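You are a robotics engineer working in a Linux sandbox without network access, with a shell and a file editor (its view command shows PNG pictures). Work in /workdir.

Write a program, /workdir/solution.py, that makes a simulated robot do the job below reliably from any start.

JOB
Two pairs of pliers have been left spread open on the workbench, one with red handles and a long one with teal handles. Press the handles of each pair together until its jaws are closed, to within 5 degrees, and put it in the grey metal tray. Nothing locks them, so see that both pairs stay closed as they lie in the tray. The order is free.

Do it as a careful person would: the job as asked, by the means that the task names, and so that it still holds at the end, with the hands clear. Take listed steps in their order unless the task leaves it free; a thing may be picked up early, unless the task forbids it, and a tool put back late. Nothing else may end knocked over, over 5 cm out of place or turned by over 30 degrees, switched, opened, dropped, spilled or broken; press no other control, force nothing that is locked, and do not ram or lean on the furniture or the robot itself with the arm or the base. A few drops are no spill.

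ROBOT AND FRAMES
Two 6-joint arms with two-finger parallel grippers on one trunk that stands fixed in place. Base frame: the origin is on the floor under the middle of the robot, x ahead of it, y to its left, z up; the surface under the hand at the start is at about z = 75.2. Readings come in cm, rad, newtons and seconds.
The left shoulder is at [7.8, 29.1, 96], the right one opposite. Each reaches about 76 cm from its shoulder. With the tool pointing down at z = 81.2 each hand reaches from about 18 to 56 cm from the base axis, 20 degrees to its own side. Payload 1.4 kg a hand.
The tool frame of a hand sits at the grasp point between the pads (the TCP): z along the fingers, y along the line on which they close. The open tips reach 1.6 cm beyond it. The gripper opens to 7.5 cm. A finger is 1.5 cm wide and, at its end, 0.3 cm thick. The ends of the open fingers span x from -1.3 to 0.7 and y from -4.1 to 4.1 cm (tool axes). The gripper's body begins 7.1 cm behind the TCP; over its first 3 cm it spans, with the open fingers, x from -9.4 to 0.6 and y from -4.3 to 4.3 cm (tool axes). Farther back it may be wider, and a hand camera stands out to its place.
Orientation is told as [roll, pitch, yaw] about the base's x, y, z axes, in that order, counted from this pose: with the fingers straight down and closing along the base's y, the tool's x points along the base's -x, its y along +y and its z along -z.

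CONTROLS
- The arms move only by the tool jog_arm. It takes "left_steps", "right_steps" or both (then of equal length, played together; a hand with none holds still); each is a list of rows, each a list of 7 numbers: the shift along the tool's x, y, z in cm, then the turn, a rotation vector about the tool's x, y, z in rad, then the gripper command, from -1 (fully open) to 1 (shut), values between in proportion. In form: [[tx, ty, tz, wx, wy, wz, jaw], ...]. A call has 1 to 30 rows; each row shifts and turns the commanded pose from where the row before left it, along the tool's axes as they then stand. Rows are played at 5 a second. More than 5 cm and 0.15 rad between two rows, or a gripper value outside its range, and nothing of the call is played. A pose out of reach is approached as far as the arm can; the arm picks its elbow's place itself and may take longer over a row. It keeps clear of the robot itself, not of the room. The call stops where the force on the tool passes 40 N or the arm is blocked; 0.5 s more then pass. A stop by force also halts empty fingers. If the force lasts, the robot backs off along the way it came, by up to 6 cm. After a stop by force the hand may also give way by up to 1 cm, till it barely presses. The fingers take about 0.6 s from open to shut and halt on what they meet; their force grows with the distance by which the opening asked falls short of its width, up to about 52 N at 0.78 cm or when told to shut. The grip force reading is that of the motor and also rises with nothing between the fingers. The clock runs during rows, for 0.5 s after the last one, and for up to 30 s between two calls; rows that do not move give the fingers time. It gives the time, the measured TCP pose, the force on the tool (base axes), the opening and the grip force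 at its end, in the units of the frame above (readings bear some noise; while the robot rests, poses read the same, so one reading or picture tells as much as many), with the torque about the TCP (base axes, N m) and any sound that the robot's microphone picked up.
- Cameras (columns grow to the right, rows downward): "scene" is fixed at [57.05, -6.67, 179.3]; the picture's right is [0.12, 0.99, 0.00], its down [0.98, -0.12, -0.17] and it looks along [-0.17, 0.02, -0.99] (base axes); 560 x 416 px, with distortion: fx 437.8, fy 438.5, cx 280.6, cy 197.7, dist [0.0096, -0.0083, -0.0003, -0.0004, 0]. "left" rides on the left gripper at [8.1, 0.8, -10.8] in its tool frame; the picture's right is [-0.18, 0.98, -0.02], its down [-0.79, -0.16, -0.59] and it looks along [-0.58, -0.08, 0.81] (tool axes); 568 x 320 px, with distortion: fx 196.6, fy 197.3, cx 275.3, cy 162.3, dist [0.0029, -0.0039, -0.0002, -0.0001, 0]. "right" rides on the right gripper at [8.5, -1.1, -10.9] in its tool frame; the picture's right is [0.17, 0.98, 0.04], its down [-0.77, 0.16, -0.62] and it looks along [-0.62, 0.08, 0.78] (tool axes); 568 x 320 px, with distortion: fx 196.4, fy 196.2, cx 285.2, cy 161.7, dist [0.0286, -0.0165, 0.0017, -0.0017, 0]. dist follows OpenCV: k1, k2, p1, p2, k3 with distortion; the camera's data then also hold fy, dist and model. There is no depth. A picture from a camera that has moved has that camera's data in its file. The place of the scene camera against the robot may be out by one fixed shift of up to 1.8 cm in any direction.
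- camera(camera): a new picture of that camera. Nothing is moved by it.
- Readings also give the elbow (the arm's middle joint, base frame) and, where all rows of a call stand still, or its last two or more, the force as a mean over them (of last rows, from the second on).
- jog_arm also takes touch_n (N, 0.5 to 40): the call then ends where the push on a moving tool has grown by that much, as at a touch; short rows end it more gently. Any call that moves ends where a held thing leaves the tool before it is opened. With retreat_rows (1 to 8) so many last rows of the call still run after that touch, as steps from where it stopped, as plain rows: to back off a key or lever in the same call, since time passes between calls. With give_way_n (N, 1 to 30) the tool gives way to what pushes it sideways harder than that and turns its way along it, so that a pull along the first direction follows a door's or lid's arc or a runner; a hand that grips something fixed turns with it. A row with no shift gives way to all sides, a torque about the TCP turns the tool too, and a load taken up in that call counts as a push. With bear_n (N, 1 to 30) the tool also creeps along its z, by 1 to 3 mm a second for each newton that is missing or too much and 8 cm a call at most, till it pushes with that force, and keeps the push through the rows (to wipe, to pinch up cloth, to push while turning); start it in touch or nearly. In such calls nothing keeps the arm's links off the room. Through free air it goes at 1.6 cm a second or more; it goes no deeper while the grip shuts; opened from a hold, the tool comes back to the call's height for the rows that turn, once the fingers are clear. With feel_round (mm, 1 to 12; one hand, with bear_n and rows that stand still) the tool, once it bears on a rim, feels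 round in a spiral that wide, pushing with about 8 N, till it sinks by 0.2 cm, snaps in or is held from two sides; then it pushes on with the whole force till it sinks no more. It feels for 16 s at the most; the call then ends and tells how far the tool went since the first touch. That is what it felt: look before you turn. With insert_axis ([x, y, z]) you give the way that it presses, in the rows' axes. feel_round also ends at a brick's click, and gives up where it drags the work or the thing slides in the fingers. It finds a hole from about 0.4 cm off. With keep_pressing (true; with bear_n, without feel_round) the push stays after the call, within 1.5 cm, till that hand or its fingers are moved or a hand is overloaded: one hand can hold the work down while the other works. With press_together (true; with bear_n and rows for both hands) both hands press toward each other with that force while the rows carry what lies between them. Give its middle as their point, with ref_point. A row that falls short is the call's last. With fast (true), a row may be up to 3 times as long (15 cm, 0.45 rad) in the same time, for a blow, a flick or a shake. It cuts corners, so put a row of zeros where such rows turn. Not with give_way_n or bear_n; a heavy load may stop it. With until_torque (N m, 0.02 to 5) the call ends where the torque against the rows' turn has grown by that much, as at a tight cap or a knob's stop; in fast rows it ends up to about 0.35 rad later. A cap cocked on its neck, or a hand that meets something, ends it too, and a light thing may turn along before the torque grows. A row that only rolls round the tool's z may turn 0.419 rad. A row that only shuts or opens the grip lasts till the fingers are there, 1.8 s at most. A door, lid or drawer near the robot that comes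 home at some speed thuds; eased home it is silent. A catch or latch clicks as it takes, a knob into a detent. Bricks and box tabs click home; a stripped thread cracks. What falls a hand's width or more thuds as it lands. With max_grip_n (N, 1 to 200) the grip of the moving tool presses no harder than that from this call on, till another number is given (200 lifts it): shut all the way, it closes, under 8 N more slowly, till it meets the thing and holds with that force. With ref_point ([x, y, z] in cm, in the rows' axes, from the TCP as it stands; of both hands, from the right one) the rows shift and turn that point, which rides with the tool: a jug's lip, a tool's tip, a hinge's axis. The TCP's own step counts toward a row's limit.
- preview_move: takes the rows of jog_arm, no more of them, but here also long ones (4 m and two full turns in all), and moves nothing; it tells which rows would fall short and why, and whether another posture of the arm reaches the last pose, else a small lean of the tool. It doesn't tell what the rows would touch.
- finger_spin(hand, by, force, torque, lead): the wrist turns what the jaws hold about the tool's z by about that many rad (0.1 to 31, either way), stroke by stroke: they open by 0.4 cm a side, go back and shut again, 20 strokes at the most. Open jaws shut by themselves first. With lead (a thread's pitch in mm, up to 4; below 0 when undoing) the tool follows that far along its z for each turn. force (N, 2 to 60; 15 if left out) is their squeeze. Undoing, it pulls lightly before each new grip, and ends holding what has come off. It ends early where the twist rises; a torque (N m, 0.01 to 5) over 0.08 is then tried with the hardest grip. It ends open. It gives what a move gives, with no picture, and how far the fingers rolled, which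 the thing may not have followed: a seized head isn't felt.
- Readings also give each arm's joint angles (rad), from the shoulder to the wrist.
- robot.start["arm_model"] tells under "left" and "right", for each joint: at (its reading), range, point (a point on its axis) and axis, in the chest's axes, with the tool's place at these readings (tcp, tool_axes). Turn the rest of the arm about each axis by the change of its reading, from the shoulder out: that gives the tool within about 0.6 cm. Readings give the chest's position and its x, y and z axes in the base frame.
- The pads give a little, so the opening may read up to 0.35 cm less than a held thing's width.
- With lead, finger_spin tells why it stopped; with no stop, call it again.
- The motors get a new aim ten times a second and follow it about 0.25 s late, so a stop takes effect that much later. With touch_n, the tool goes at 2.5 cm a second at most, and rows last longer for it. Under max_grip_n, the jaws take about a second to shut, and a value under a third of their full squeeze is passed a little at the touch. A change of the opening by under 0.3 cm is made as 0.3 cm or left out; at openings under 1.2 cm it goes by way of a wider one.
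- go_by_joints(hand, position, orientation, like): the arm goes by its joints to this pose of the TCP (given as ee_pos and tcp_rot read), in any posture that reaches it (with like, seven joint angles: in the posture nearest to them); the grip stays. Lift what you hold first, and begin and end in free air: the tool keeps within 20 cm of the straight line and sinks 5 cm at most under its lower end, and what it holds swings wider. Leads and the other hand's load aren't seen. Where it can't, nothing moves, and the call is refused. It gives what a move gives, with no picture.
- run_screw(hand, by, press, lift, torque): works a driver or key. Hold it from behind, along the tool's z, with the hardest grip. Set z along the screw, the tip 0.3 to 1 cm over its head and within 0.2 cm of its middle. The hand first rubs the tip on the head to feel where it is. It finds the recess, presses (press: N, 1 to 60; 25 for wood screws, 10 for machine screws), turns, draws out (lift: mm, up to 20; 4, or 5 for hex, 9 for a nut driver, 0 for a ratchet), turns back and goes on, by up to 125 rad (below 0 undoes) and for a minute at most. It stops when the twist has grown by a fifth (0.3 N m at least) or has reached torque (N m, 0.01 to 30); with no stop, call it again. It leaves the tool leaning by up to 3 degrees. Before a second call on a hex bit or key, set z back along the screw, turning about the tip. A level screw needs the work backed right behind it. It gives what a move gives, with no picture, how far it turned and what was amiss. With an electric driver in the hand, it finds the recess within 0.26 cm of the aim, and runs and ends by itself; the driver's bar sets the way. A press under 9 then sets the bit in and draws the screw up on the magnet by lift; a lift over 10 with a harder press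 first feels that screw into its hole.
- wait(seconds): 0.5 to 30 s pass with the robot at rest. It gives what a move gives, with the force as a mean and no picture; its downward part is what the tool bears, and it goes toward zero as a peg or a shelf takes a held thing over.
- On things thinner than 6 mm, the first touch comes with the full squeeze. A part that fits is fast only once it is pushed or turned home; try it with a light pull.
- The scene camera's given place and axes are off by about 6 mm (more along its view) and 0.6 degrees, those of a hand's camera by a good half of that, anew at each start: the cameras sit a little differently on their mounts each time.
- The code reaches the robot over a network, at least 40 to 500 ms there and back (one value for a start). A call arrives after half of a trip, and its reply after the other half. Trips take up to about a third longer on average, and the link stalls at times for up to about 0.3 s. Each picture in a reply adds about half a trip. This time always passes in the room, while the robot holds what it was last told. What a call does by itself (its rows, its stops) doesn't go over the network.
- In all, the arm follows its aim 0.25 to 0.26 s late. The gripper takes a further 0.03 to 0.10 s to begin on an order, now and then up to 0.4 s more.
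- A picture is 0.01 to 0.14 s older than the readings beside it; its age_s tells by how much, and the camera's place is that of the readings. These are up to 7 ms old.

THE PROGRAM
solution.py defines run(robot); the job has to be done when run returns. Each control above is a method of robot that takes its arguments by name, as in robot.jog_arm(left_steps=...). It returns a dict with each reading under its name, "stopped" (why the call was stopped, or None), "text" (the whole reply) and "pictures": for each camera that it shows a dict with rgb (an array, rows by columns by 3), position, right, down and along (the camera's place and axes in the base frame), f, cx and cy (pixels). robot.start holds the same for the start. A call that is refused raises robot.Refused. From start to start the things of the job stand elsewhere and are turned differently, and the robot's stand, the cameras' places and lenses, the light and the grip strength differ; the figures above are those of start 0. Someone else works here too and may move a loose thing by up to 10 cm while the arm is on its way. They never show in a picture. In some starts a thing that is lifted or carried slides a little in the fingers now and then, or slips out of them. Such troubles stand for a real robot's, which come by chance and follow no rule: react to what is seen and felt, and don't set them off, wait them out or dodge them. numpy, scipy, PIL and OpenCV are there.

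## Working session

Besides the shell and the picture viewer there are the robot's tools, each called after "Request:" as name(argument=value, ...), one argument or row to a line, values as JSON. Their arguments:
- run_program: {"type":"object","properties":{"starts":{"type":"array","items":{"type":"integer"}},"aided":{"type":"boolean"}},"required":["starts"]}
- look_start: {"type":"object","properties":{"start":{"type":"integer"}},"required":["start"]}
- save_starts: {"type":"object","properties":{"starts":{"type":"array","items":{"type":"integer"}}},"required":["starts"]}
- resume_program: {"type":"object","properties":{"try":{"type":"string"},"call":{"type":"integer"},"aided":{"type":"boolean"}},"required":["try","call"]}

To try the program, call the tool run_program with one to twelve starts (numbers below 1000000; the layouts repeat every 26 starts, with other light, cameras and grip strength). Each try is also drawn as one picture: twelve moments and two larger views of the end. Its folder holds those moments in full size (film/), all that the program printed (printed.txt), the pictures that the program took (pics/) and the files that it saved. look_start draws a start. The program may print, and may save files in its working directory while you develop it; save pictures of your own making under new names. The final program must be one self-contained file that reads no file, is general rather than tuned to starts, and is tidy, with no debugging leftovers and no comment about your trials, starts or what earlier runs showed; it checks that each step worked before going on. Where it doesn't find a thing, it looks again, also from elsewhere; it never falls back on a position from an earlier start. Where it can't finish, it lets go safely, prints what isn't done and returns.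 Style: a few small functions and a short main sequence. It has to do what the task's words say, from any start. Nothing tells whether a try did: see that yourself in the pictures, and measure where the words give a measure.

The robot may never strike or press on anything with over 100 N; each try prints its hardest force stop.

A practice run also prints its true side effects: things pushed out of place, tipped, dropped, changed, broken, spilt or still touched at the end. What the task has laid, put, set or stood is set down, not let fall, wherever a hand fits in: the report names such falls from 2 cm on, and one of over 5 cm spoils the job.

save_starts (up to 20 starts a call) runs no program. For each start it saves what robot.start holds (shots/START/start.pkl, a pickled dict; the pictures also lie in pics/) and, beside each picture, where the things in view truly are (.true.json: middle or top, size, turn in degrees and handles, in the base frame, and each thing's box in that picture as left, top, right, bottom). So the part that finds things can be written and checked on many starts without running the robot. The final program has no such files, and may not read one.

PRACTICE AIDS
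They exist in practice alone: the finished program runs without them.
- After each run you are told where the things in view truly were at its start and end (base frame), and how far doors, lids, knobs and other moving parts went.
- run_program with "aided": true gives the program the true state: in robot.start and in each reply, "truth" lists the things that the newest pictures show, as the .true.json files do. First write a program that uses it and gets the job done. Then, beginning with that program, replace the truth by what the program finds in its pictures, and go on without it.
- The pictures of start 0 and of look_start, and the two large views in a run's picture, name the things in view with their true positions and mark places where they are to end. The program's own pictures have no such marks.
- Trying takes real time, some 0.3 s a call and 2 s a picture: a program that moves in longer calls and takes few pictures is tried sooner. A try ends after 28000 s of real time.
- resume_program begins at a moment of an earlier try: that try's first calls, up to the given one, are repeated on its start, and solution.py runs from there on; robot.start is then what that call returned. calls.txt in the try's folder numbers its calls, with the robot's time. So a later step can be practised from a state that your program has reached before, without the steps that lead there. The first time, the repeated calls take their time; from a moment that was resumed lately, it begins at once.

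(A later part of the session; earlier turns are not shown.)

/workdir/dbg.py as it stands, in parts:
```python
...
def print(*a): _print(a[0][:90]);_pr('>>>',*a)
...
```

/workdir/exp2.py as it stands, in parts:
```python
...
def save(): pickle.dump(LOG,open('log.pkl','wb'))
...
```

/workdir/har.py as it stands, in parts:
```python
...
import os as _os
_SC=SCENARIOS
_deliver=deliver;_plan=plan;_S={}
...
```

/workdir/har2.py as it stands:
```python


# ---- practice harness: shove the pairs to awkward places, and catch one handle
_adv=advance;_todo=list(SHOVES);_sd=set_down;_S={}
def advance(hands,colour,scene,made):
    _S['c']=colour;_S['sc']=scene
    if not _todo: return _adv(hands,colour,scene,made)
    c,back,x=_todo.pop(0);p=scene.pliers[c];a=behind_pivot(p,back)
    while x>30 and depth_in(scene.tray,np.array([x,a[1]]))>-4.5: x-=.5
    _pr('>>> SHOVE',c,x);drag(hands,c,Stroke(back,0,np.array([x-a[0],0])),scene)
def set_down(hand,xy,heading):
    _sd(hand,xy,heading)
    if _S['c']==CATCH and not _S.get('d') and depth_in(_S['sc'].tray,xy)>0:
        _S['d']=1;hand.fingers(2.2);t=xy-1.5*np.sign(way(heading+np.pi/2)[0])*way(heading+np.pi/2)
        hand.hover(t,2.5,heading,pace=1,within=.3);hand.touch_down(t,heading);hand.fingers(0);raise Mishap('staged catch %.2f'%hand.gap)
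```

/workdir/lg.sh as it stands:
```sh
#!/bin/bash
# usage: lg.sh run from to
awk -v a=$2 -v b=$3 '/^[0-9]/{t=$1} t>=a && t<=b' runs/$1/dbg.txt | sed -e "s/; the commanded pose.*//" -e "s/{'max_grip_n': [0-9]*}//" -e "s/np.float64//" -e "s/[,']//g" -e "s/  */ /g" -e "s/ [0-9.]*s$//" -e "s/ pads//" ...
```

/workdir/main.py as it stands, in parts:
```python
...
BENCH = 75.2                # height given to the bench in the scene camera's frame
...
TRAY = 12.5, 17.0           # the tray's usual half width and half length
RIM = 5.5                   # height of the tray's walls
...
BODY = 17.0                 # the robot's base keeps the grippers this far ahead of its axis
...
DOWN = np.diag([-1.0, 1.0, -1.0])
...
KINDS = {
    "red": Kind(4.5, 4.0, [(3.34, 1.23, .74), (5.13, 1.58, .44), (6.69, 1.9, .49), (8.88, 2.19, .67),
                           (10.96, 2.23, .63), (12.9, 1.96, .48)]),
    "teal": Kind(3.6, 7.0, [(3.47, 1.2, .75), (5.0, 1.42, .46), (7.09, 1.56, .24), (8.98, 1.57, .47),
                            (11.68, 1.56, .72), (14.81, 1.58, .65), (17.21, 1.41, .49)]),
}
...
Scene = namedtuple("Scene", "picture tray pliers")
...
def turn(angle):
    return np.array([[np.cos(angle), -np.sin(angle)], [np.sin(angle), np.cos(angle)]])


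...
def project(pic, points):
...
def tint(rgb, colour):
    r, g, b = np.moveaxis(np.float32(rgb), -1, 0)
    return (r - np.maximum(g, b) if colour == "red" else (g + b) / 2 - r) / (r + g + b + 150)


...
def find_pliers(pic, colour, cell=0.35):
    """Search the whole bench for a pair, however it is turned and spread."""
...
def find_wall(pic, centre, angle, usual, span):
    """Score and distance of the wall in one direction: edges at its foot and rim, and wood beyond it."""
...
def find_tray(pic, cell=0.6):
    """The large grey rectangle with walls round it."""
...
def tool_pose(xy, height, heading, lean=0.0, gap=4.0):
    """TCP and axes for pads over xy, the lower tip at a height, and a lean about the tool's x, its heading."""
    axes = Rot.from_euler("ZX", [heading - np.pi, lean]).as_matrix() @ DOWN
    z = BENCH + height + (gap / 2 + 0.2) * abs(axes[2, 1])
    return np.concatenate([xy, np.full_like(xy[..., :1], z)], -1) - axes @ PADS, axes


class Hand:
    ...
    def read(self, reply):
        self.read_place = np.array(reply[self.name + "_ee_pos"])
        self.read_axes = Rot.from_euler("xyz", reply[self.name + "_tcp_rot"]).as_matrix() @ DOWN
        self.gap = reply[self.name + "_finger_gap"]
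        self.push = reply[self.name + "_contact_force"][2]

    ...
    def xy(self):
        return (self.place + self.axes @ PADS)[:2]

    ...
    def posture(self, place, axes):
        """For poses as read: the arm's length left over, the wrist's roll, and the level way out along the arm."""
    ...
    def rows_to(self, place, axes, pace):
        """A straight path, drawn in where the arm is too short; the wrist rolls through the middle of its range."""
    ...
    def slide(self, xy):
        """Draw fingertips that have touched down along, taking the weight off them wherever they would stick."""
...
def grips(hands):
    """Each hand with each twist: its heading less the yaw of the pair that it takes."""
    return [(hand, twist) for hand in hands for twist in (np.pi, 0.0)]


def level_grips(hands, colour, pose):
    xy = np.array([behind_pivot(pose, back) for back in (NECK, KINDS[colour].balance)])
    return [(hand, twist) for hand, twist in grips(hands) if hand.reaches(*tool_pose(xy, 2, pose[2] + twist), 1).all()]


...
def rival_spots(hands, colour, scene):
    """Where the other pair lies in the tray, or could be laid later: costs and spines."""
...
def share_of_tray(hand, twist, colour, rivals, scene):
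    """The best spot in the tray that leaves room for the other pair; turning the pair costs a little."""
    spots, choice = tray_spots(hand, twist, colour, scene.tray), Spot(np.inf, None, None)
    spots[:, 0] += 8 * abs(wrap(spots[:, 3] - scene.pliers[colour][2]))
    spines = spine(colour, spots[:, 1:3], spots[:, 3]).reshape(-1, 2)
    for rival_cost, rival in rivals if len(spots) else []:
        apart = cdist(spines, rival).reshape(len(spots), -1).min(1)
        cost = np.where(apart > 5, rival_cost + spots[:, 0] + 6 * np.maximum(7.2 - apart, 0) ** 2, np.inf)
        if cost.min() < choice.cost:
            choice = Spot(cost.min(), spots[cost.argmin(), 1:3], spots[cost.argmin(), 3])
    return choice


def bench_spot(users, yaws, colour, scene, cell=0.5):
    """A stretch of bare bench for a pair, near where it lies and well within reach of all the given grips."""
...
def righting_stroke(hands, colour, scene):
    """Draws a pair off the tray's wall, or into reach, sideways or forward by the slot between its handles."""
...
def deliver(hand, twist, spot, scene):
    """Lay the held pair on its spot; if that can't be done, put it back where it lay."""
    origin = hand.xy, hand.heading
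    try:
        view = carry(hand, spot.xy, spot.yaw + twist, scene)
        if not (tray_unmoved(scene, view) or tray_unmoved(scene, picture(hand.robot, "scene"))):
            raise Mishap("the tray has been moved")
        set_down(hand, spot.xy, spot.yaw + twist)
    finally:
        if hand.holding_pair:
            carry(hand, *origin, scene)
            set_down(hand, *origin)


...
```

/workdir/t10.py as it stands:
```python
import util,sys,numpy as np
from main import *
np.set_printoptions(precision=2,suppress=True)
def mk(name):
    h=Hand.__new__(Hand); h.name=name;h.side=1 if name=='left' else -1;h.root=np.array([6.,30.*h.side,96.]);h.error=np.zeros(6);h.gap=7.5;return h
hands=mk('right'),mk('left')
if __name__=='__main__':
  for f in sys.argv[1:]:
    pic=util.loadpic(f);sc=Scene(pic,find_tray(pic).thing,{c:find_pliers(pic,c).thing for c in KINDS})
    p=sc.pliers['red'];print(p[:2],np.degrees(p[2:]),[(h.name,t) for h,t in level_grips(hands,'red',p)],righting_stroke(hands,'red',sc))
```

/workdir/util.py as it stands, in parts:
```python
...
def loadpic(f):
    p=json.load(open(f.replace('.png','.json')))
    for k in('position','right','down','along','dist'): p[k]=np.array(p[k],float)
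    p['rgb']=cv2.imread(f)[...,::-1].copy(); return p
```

View /workdir/runs/027_start1053/film.png

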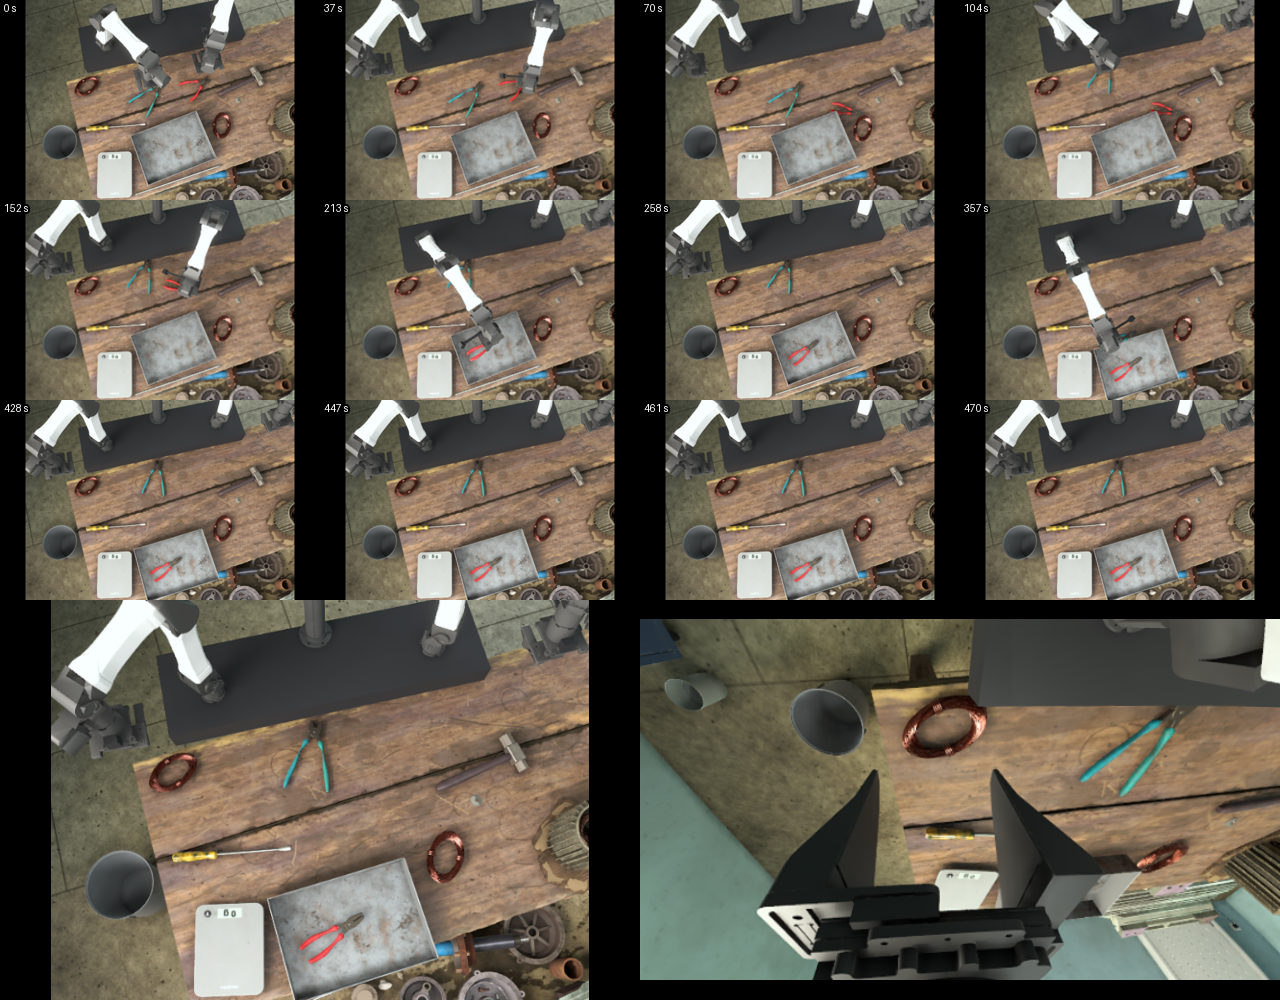

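```bash
cd /workdir && cat > t12.py <<'EOF'
import glob,os,numpy as np,cv2,pickle
from main import *
rows=[]
for d in sorted(glob.glob('runs/0[012]*')):
    f=sorted(glob.glob(d+'/pics/*.png'))[3:];seq=[]
    for p in f:
        if 'scene' in p:
            if len(seq)>=4 and len({q.split('_')[-1] for q in seq[-4:]})==1: rows.append(seq[-2:])
            seq=[]
        else: seq.append(p)
out=[]
for a,b in rows:
    A,B=[cv2.imread(p)[...,::-1] for p in (a,b)]
    best_=None
    for c in KINDS:
        ta,tb=tint(A,c),tint(B,c);lo,hi=np.percentile(ta[:,200:370],[50,98.5]);
        if best_ is None or hi-lo>best_[0]: best_=hi-lo,c,ta[:,200:370]>(lo+hi)/2,tb[:,200:370]>(lo+hi)/2
    _,c,ma,mb=best_
    out.append(((ma&mb).sum()/max(1,ma.sum()),c,a,b,int(ma.sum())))
out.sort();pickle.dump(out,open('carry.pkl','wb'))
print(len(out),np.round([o[0] for o in out],2)[:60])
t=[]
for o in out[:12]:
    print('%.2f'%o[0],o[1],o[3],o[4])
    t.append(np.hstack([cv2.imread(p)[:,190:380] for p in o[2:4]]))
cv2.imwrite('m1.png',np.vstack([np.hstack(t[i:i+3]) for i in range(0,12,3)]))
print([o for o in out if '027_start1053' in o[2]])
EOF
python3 t12.py
```

```text
181 [0.05 0.16 0.27 0.31 0.33 0.37 0.49 0.54 0.54 0.56 0.59 0.6  0.61 0.63
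 0.63 0.63 0.65 0.66 0.67 0.67 0.68 0.68 0.68 0.7  0.7  0.7  0.71 0.71
 0.71 0.71 0.72 0.72 0.72 0.74 0.74 0.74 0.75 0.75 0.75 0.75 0.75 0.75
 0.76 0.76 0.76 0.77 0.77 0.77 0.77 0.77 0.77 0.78 0.78 0.79 0.79 0.79
 0.79 0.79 0.79 0.8 ]
0.05 red runs/020_start47/pics/118_right.png 1722
0.16 teal runs/008_start2/pics/025_right.png 4587
0.27 teal runs/008_start10/pics/034_right.png 2905
0.31 teal runs/003_start0/pics/024_right.png 1524
0.33 teal runs/026_start1047/pics/071_right.png 2158
0.37 teal runs/020_start54/pics/096_right.png 2628
0.49 teal runs/008_start3/pics/031_left.png 2456
0.54 red runs/016_start45/pics/034_left.png 2339
0.54 red runs/018_start16/pics/031_left.png 1977
0.56 red runs/011_start37/pics/057_right.png 1828
0.59 red runs/010_start17/pics/057_right.png 2087
0.60 red runs/021_start2010/pics/064_right.png 2902
[(np.float64(0.767497034400949), 'teal', 'runs/027_start1053/pics/213_right.png', 'runs/027_start1053/pics/221_right.png', 3372), (np.float64(0.9193595769682726), 'red', 'runs/027_start1053/pics/126_right.png', 'runs/027_start1053/pics/132_right.png', 6808), (np.float64(0.93265625), 'red', 'runs/027_start1053/pics/087_left.png', 'runs/027_start1053/pics/093_left.png', 6400)]
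```

View /workdir/m1.png

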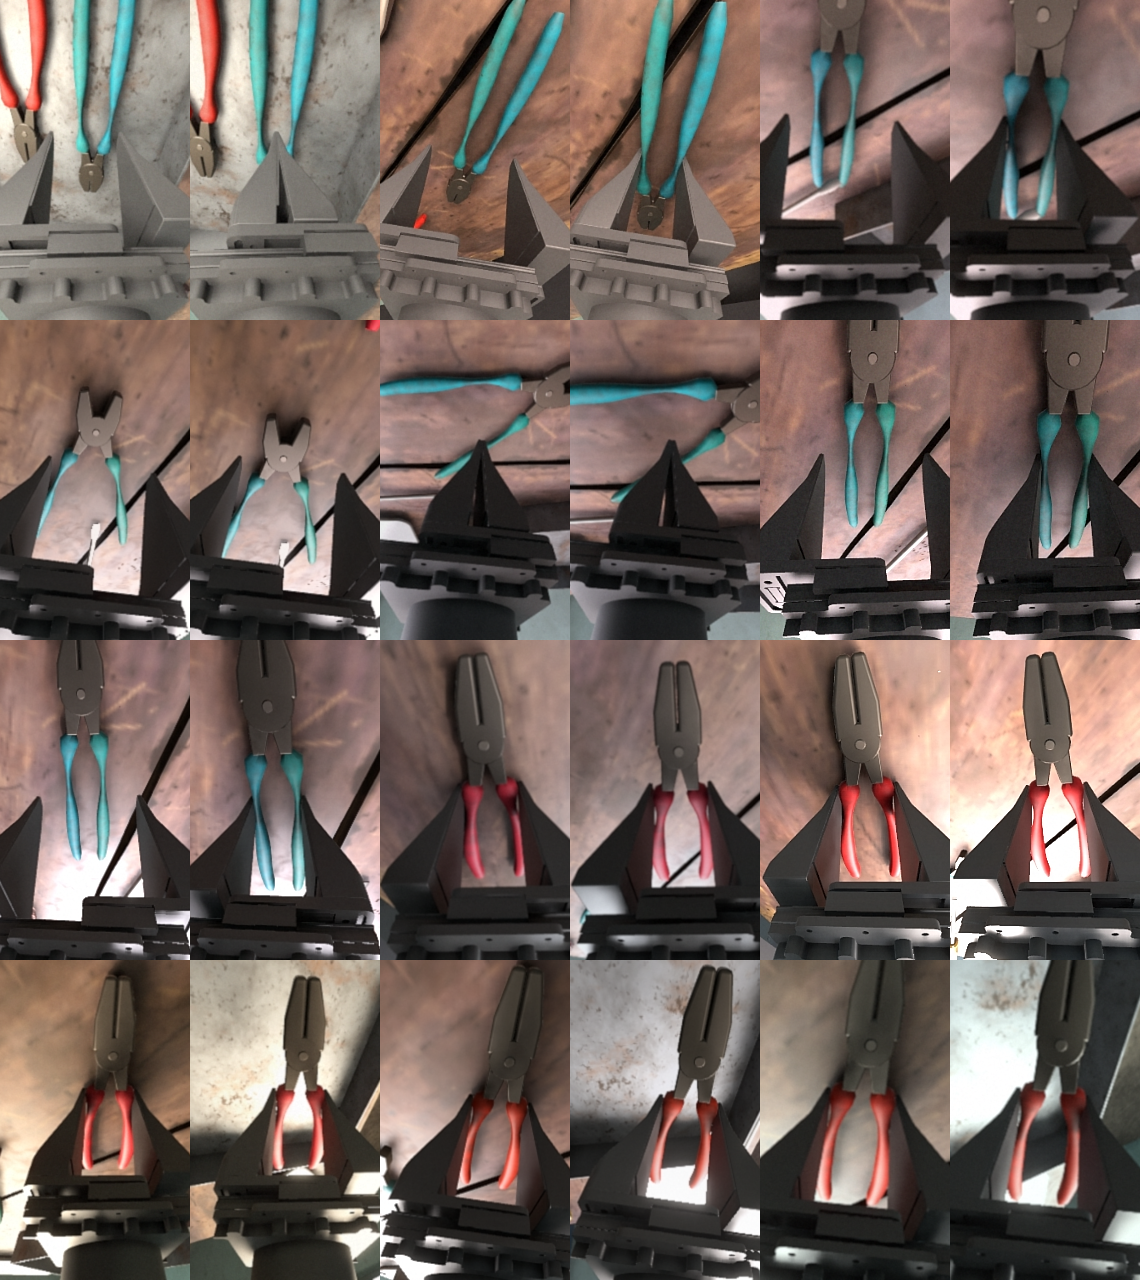

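```bash
cd /workdir && ls runs/027_start1053/pics | grep png | tail -18 | head -9 | tr '\n' ' '; python3 -c "
from PIL import Image
import glob
d='runs/027_start1053/pics/'
m=Image.new('RGB',(1136,320))
for i,p in enumerate(['213_right','221_right']): m.paste(Image.open(d+p+'.png'),(568*i,0))
m.save('m1.png')"
```

```text
204_right.png 213_right.png 221_right.png 227_scene.png 231_right.png 243_scene.png 246_right.png 249_right.png 267_scene.png 
```

View /workdir/m1.png

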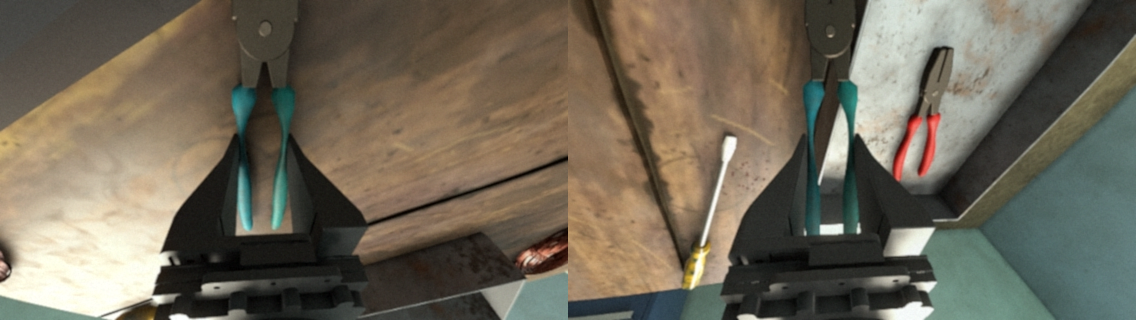

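```bash
cd /workdir && python3 - <<'EOF'
s=open('main.py').read()
def rep(a,b):
    global s
    assert s.count(a)==1,a
    s=s.replace(a,b)
rep('''    origin = hand.xy, hand.heading
''','''    under_base = BODY + 11 * abs(np.cos(hand.heading)) - hand.xy[0]
    if under_base > 0:      # an end of the pair would catch there as it rises
        hand.slide(hand.xy + [under_base + 1.5, 0])
    origin = hand.xy, hand.heading
''')
open('main.py','w').write(s)
EOF
python3 - <<'EOF'
import util,numpy as np
from main import *
from t10 import hands
pic=util.loadpic('runs/027_start1053/pics/267_scene.png');sc=Scene(pic,find_tray(pic).thing,{c:find_pliers(pic,c).thing for c in KINDS})
print(sc.tray,sc.pliers);p=sc.pliers['teal']
print([(h.name,t) for h,t in level_grips(hands,'teal',p)],righting_stroke(hands,'teal',sc))
rv=rival_spots(hands,'teal',sc)
for g in grips(hands): print(g[0].name,g[1],share_of_tray(*g,'teal',rv,sc),bench_spot([g],[p[2]],'teal',sc))
EOF
./lg.sh 027_start1053 366 999 | grep "find_tray\|Stroke\|find_pl" | head -7
```

```text
Tray(centre=array([73.91, -9.12]), angle=np.float64(0.061086523819801536), half=array([13.  , 18.15])) {'red': array([72.89, -9.48,  1.94,  0.01]), 'teal': array([19.89, -6.24,  2.78,  0.52])}
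[('right', 0.0), ('left', 0.0)] None
right 3.141592653589793 Spot(cost=inf, xy=None, yaw=None) Spot(cost=np.float64(6.7160065693373285), xy=array([31. ,  5.5]), yaw=np.float64(2.7760081751386743))
right 0.0 Spot(cost=inf, xy=None, yaw=None) Spot(cost=np.float64(0.13100413511354533), xy=array([28.5, -8.5]), yaw=np.float64(2.7760081751386743))
left 3.141592653589793 Spot(cost=inf, xy=None, yaw=None) Spot(cost=inf, xy=None, yaw=None)
left 0.0 Spot(cost=inf, xy=None, yaw=None) Spot(cost=np.float64(0.13100413511354533), xy=array([28.5, -8.5]), yaw=np.float64(2.7760081751386743))
 find_tray (([73.91 -9.12]) (3.5) ([13. 18.15]) 1.03)
 find_pliers (([ 72.89 -9.48 111.01 0.51]) 0.95)
 find_pliers (([ 18.63 -7.61 152.27 0.03]) 0.91)
 Ring_stroke Stroke(back=8.0 aside=0 shift=([2.45 4.66]))
 find_pliers (([ 72.89 -9.48 111.02 0.52]) 0.95)
 find_pliers (([ 19.89 -6.24 159.05 29.85]) 0.91)
 find_pliers (([ 72.89 -9.48 111.04 0.46]) 0.95)
```

```bash
cd /workdir && sed -i 's/np.where(apart > 5, rival_cost/np.where(apart > 4, rival_cost/' main.py && cat main.py dbg.py > solution.py; sed "s/SHOVES/[('teal',4.5,19.5)]/; s/CATCH/None/" har2.py >> solution.py; sed "s/SCENARIOS/[('red','6'),('teal','4')]/; s/_S\b/_S1/g" har.py >> solution.py; python3 -c "import solution"
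```

```text
(no output)
```

Request:
run_program(
  starts=[1053,1045,1046],
  aided=true,
)

```text
start 1053: the program ran to its end; ended at 327 s after 165 calls; force stops 0; side effects: none; picture: runs/028_start1053/film.png
truly, at the start (base frame, cm): 
truly, at the end (base frame, cm): 
truly, parts that move: combination pliers handle turns from 0 (shut) to 32 (open) degrees: 0 at the start, 0 to 0 on the way, 0 at the end; long pliers handle turns from 0 (shut) to 32 (open) degrees: 31 at the start, 31 to 31 on the way, 31 at the end; bent washer's raised half turns from 0 (shut) to 30 (open) degrees: 0 at the start, 0 to 0 on the way, 0 at the end; scrap scale tare button slides from 0 (shut) to 2 (open) mm: -0 at the start, -0 to -0 on the way, -0 at the end
Looking again: the right hand did not get to its place.
Looking again: the right hand did not get to its place.
Looking again: the right hand did not get to its place.
Looking again: the right hand did not get to its place.
Looking again: the right hand did not get to its place.
Looking again: the right hand did not get to its place.
Looking again: the right hand did not get to its place.
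Looking again: the right hand did not get to its place.
Looking again: the right hand did not get to its place.
Looking again: the right hand did not get to its place.
Looking again: the right hand did not get to its place.
Looking again: the right hand did not get to its place.
Looking again: the right hand did not get to its place.
Not done: the teal pliers do not lie closed in the tray.

start 1045: the program ran to its end; ended at 396 s after 230 calls; force stops 0; side effects: none; picture: runs/028_start1045/film.png
truly, at the start (base frame, cm): 
truly, at the end (base frame, cm): 
truly, parts that move: combination pliers handle turns from 0 (shut) to 32 (open) degrees: 0 at the start, 0 to 28.1 on the way, -0 at the end; long pliers handle turns from 0 (shut) to 32 (open) degrees: 30.3 at the start, -0 to 30.3 on the way, -0 at the end; bent washer's raised half turns from 0 (shut) to 30 (open) degrees: 0 at the start, 0 to 0 on the way, 0 at the end; scrap scale tare button slides from 0 (shut) to 2 (open) mm: -0 at the start, -0 to -0 on the way, -0 at the end
Looking again: the red pliers are no longer where they were.
Looking again: the teal pliers are no longer where they were.
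STAGED teal 4
Looking again: staged.
Both pairs of pliers lie closed in the tray.

start 1046: the program ran to its end; ended at 668 s after 367 calls; force stops 0; side effects: none; picture: runs/028_start1046/film.png
truly, at the start (base frame, cm): 
truly, at the end (base frame, cm): 
truly, parts that move: combination pliers handle turns from 0 (shut) to 32 (open) degrees: 32 at the start, 0 to 32 on the way, -0 at the end; long pliers handle turns from 0 (shut) to 32 (open) degrees: 32 at the start, 0 to 32 on the way, 0 at the end; scrap scale tare button slides from 0 (shut) to 2 (open) mm: -0 at the start, -0 to -0 on the way, -0 at the end; bent washer's raised half turns from 0 (shut) to 30 (open) degrees: 0 at the start, 0 to 0 on the way, 0 at the end
STAGED red 6
Looking again: staged.
Looking again: the teal pliers are no longer where they were.
Looking again: the teal pliers are no longer where they were.
Looking again: the teal pliers are no longer where they were.
Looking again: neither hand can bring the teal pliers to the tray.
Not done: the teal pliers do not lie closed in the tray.
```

```bash
cd /workdir && for s in 1053 1045 1046; do echo == $s; ./lg.sh 028_start$s 0 999 | grep "find_pliers\|Stroke\|>>>\| plan" | awk '/find_pliers/{a[n++%2]=$0;next}{if($0!~/Looking|STAGED|SHOVE/)print a[0] a[1]; print}' | sed 's/find_pliers//g; s/[()]//g; s/\.\([0-9]\)[0-9]*/.\1/g' | cut -c1-90; done
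```

```text
== 1053
>>> SHOVE teal 19.5
  [ 34.5 16.2 108.4 32.1] 0.8  [ 17.2 -11.9 169.7 31.2] 0.9
 plan red L 0 1.3 [32.5 7.5] 110
  [ 31.0 11.6 112.1 -0.4] 0.9  [ 17.2 -11.9 169.6 31.2] 0.9
 plan red R 3 32.0 [ 66.1 -13.5 ] 108
  [ 65.5 -9.6 107.9 -0.2] 0.9  [ 17.2 -11.9 169.8 31.3 ] 0.9
 plan teal R 0 14.1 [ 58.9 -12.4] 108
>>> Looking again: the R hand did not get to its place.
  [ 65.5 -9.6 107.9 -0.2] 0.9  [ 17.2 -11.9 169.6 31.3] 0.9
 plan teal R 0 14.0 [ 58.9 -12.4] 108
>>> Looking again: the R hand did not get to its place.
  [ 65.5 -9.6 107.9 -0.2] 0.9  [ 17.2 -11.9 169.7 31.3] 0.9
 plan teal R 0 14.1 [ 58.9 -12.4] 108
>>> Looking again: the R hand did not get to its place.
  [ 65.5 -9.6 107.9 -0.2] 0.9  [ 17.2 -11.9 169.7 31.2] 0.9
 plan teal R 0 14.0 [ 58.9 -12.4] 108
>>> Looking again: the R hand did not get to its place.
  [ 65.5 -9.6 107.9 -0.2] 0.9  [ 17.2 -11.9 169.7 31.2] 0.9
 plan teal R 0 14.0 [ 58.9 -12.4] 108
>>> Looking again: the R hand did not get to its place.
  [ 65.5 -9.6 107.9 -0.2] 0.9  [ 17.2 -11.9 169.7 31.3 ] 0.9
 plan teal R 0 14.1 [ 58.9 -12.4] 108
>>> Looking again: the R hand did not get to its place.
  [ 65.5 -9.6 107.9 -0.2] 0.9  [ 17.2 -11.9 169.7 31.2] 0.9
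 plan teal R 0 14.0 [ 58.9 -12.4] 108
>>> Looking again: the R hand did not get to its place.
  [ 65.5 -9.6 107.9 -0.2] 0.9  [ 17.2 -11.9 169.7 31.2] 0.9
 plan teal R 0 14.0 [ 58.9 -12.4] 108
>>> Looking again: the R hand did not get to its place.
  [ 65.5 -9.6 107.9 -0.2] 0.9  [ 17.2 -11.9 169.6 31.3] 0.9
 plan teal R 0 14.0 [ 58.9 -12.4] 108
>>> Looking again: the R hand did not get to its place.
  [ 65.5 -9.6 107.9 -0.2] 0.9  [ 17.2 -11.9 169.7 31.2] 0.9
 plan teal R 0 14.1 [ 58.9 -12.4] 108
>>> Looking again: the R hand did not get to its place.
  [ 65.5 -9.6 107.9 -0.2] 0.9  [ 17.2 -11.9 169.7 31.2] 0.9
 plan teal R 0 14.1 [ 58.9 -12.4] 108
>>> Looking again: the R hand did not get to its place.
  [ 65.5 -9.6 107.8 -0.2] 0.9  [ 17.2 -11.9 169.7 31.3] 0.9
 plan teal R 0 14.1 [ 58.9 -12.4] 108
>>> Looking again: the R hand did not get to its place.
  [ 65.5 -9.6 107.9 -0.1] 0.9  [ 17.2 -11.9 169.7 31.2] 0.9
 plan teal R 0 14.1 [ 58.9 -12.4] 108
>>> Looking again: the R hand did not get to its place.
  [ 65.5 -9.6 107.9 -0.2] 0.9  [ 17.2 -11.9 169.7 31.2 ] 0.9
>>> Not done: the teal pliers do not lie closed in the tray.
== 1045
>>> SHOVE teal 19.5
  [42.0 19.2 90.8 31.8 ] 0.9  [ 18.0 -7.4 165.8 30.3] 0.9
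 plan red L 0 7.0 [40.5 5.5] 120
  [ 38.5 8.9 121.6 -0.7] 0.8  [ 17.9 -7.4 165.8 30.2] 0.9
 plan red R 0 43.1 [ 68.8 -15.2 ] 84
>>> Looking again: the red pliers are no longer where they were.
  [34.9 11.8 93.5 28.0] 0.9  [ 18.0 -7.4 165.8 30.3 ] 0.9
 plan red R 3 44.1 [ 68.7 -16.2 ] 94
  [ 69.0 -12.3 96.5 -0.5] 0.9  [ 18. -7.4 165.8 30.2] 0.9
 plan teal R 0 20.8 [ 61.8 -14.4] 94
>>> Looking again: the teal pliers are no longer where they were.
  [ 69.0 -12.3 96.5 -0.5] 0.9  [ 17.5 -7.1 162.4 -0.1] 0.9
 plan teal R 0 20.3 [ 61.8 -14.4] 94
>>> STAGED teal 4
>>> Looking again: staged.
  [ 68.7 -12.6 111.1 -0.2] 0.9  [64.2 -7.4 91.6 16.1] 0.8
 closing_stroke Strokeback=8.5 aside=-5.1 shift=[-6. -0.1]
  [ 63.2 -13.5 97.5 4.2] 0.8  [60.1 -7.6 86.3 0.0] 0.8
 closing_stroke Strokeback=5.5 aside=-4.1 shift=[-4.7 -0.6]
  [62.0 -9.1 85.2 -1.4] 0.3  [ 59.4 -35.3 264. 0. ] 0.0
>>> Both pairs of pliers lie closed in the tray.
== 1046
>>> SHOVE teal 19.5
  [40.1 16.3 96.5 32.1] 0.8  [ 16.9 -12.3 172.2 31.0] 0.9
 plan red L 0 5.9 [37. 7.] 130
  [ 34.2 10.0 131.9 -0.5] 0.9  [ 16.9 -12.3 172.2 30.9] 0.9
 plan red R 0 29.4 [ 66.5 -14.0] 92
>>> STAGED red 6
>>> Looking again: staged.
  [ 67.1 -10.2 91.4 5.2] 0.8  [ 16.8 -12.3 172.3 30.8] 0.9
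 closing_stroke Strokeback=5.5 aside=-4.1 shift=[-13.2 -0.3]
  [ 55.3 -10.1 97.2 -0.1] 0.9  [ 16.9 -12.3 172.2 31. ] 0.9
 Ring_stroke Strokeback=5.0 aside=0 shift=[4.5 2. ]
  [ 57.2 -9.3 111.4 32.4] 0.9  [ 16.9 -12.3 172.2 31.0] 0.9
 closing_stroke Strokeback=5.5 aside=-5.5 shift=[-4.6 -1.8]
  [ 55.2 -9.6 103.2 -0.3] 0.9  [ 16.9 -12.3 172.3 30.9] 0.9
 Ring_stroke Strokeback=5.0 aside=0 shift=[4.6 1.8]
  [ 57.9 -8.7 111.9 32.3] 0.9  [ 16.9 -12.3 172.2 30.9] 0.9
 plan teal R 0 34.4 [63.9 -6.2] 112
>>> Looking again: the teal pliers are no longer where they were.
  [ 57.9 -8.7 111.9 32.3] 0.9  [ 16.5 -12.1 168.6 -0.1] 0.9
 closing_stroke Strokeback=5.5 aside=-5.4 shift=[-5.3 -2.1]
  [56.3 -8.4 91.3 -0.0] 0.9  [ 16.5 -12.1 168.7 -0.1] 0.9
 Ring_stroke Strokeback=8.0 aside=0 shift=[-1.7 -8.7]
  [56.3 -8.4 91.3 -0.0] 0.9  [ 15.5 -16.9 162.6 32.4] 0.9
 Ring_stroke Strokeback=8.0 aside=0 shift=[ 3.4 10.9]
  [56.3 -8.4 91.3 -0.0] 0.9  [ 17.7 -9.8 165.0 32.1] 0.9
 plan teal R 0 19.4 [ 63.1 -12.2] 92
>>> Looking again: the teal pliers are no longer where they were.
  [56.3 -8.4 91.3 -0.0] 0.9  [ 17.1 -9.6 160.7 -0.1] 0.9
 Ring_stroke Strokeback=8.0 aside=0 shift=[-1.9 -5.6]
  [56.3 -8.4 91.3 -0.0] 0.9  [ 16.2 -12.4 157.3 27.5] 0.9
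 Ring_stroke Strokeback=8.0 aside=0 shift=[3.3 8.1]
  [56.3 -8.4 91.3 -0.1 ] 0.9  [ 17.9 -8.4 161.8 32.1] 0.9
 plan teal R 0 18.9 [ 63.0 -11.2] 92
>>> Looking again: the teal pliers are no longer where they were.
>>> Looking again: neither hand can bring the teal pliers to the tray.
  [56.3 -8.4 91.3 -0.0] 0.9  [ 17.4 -8.2 158.1 -0.1] 0.9
>>> Not done: the teal pliers do not lie closed in the tray.
```

```bash
cd /workdir && ./lg.sh 028_start1046 0 999 | grep "find_tray\|tray_unmoved False\|Stroke" | cut -c1-90 | head -9; ./lg.sh 028_start1046 0 999 | grep -v "pose_error\|PIC\| fit" | grep -m1 -A30 "closing_stroke" | grep " R 3 " | sed 's/\.\([0-9]\)[0-9]*/.\1/g; s/gap //' | tail -6;  ./lg.sh 028_start1053 0 999 | grep -B1 -m1 "did not get" | cut -c1-250
```

```text
 find_tray (([65.33 -9.13]) (2.0) ([11.56 17.3 ]) 0.77)
 find_tray (([ 66.33 -14.26]) (-88.0) ([11.56 12.35]) 0.61)
 tray_unmoved False
 closing_stroke Stroke(back=5.5 aside=(-4.1532086022215715) shift=([-13.25 -0.32]))
 tray_unmoved False
 find_tray (([67.04 -9.18]) (1.5) ([11.56 17.3 ]) 0.76)
 find_tray (([ 66.56 -10.8 ]) (0.5) ([11.3 15.73]) 0.61)
 Ring_stroke Stroke(back=5.0 aside=0 shift=([4.58 2. ]))
 closing_stroke Stroke(back=5.5 aside=(-5.500323593176715) shift=([-4.66 -1.82]))
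222.6 R 3 [ 65.1 -16.2] h -0.8 [-89.5 17.3 0. ] 0.0 0.1 F [10.9 2.4 -0.6] 
223.9 R 3 [ 63.6 -16.1] h -0.9 [-89.5 13.5 0.3] 0.0 0.0 F [1.8 -0.1 -0.2] 
225.3 R 3 [ 61.7 -16.0] h -0.9 [-89.4 9.2 0.4] 0.0 0.1 F [7.1 0.9 -1.7] 
226.6 R 3 [ 60.5 -16.0] h -0.9 [-89.3 6.5 0.6] 0.0 0.1 F [1.2 1.7 -1.9] 
228.0 R 3 [ 59.1 -15.9] h -0.7 [-89.4 3.3 0.5] 0.0 0.0 F [11.7 2.9 -2.1] 
229.4 R 3 [ 58.5 -16.2] h 0.5 [-88.9 1.3 -0.6] 0.0 0.1 F [0.5 -0.3 0.8] 
174.2 R 5 [ 19.76 -29.15] h 15.17 [-5.4 1. -0.9] gap 7.49 0.2 F [-0.9 -1.2 2.1] ["R hand out of reach approached as far as the arm can: row 1 (row 1: the arm would meet t
>>> Looking again: the R hand did not get to its place.
```

```bash
cd /workdir && cp main.py main_v4.py && ./lg.sh 028_start1053 0 999 | grep -v "pose_error\|PIC\| fit" | grep -B4 -m1 "did not get" | cut -c1-100; grep -m1 -o "out of reach.*" runs/028_start1053/dbg.txt | cut -c1-260
python3 - <<'EOF'
import numpy as np,glob,util,cv2
from main import *
from t10 import hands
np.set_printoptions(precision=2,suppress=True,linewidth=200)
h=hands[0]
print('slack at the block',h.posture(*tool_pose(np.array([19.76,-29.15]),15.17,np.radians(174.6),0,7.5))[0])
print('slack at park',h.posture(np.array([18.,-50,100]),DOWN)[0])
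for xy,hd in (((30,-10),105),((30,-10),-75),((24,-15),150),((21.5,-9.6),156),((23.5,-19.5),108),((20.4,-12.5),170)):
    p,a=tool_pose(np.array(xy,float),8,np.radians(hd),0,7.5)
    h.read_place,h.read_axes=np.array([18.,-50,100]),DOWN;pl,ax=h.read_place,DOWN;S=[]
    for r in h.rows_to(p,a,4):
        pl=pl+ax@r[:3];ax=ax@Rot.from_rotvec(r[3:]).as_matrix();S.append((h.posture(pl,ax)[0],np.linalg.norm((pl-h.root)[:2])))
    S=np.array(S);print(xy,hd,'max slack %.1f min radius %.1f'%(S[:,0].max(),S[:,1].min()))
f=sorted(glob.glob('runs/028_start1046/pics/*scene.png'));t=[]
for p in (f[1],f[-1]):
    pic=util.loadpic(p);tr=find_tray(pic).thing;im=pic['rgb'].copy()
    print(p,tr,np.array([find_wall(pic,tr.centre,tr.angle+k*np.pi/2,TRAY[k%2],TRAY[1-k%2]-4) for k in range(4)]).T)
    c=tr.centre+(np.array([[1,1],[1,-1],[-1,-1],[-1,1]])*tr.half)@turn(tr.angle).T
    cv2.polylines(im,[np.int32(project(pic,np.c_[c,np.full(4,BENCH+RIM)]))],True,(0,255,0),1);t.append(im)
cv2.imwrite('m1.png',np.hstack(t)[...,::-1])
EOF
```

```text
171.2 R 11 [ 19.76 -29.14] h 15.18 [-5.4 0.9 -0.9] gap 7.49 0.1 F [-0.4 -1.7 1.5] ["R hand out of re
172.2 R 5 [ 19.76 -29.15] h 15.17 [-5.4 1. -0.9] gap 7.49 0.1 F [0.2 -1.1 1.2] ["R hand out of reach
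173.2 R 5 [ 19.76 -29.15] h 15.17 [-5.4 1. -0.9] gap 7.49 0.0 F [-0.2 -1.4 1.5] ["R hand out of reac
174.2 R 5 [ 19.76 -29.15] h 15.17 [-5.4 1. -0.9] gap 7.49 0.2 F [-0.9 -1.2 2.1] ["R hand out of reac
>>> Looking again: the R hand did not get to its place.
out of reach, approached as far as the arm can: row 7 (row 7: the arm would meet the robot's body; short by 3.3 cm and 0.017 rad)"]
slack at the block 25.28060379734481
slack at park 13.983671905897516
(30, -10) 105 max slack 23.2 min radius 17.3
(30, -10) -75 max slack 22.9 min radius 17.3
(24, -15) 150 max slack 25.6 min radius 15.1
(21.5, -9.6) 156 max slack 25.9 min radius 13.6
(23.5, -19.5) 108 max slack 28.8 min radius 15.3
(20.4, -12.5) 170 max slack 26.7 min radius 13.2
runs/028_start1046/pics/004_scene.png Tray(centre=array([65.33, -9.13]), angle=np.float64(0.03490658503988661), half=array([11.56, 17.3 ])) [[ 0.07  1.42  1.31  1.2 ]
 [ 6.7  17.3  11.6  17.3 ]]
runs/028_start1046/pics/408_scene.png Tray(centre=array([64.65, -9.31]), angle=np.float64(0.017453292519943292), half=array([11.56, 17.25])) [[ 0.07  1.44  1.24  1.22]
 [ 7.3  17.3  11.6  17.3 ]]
```

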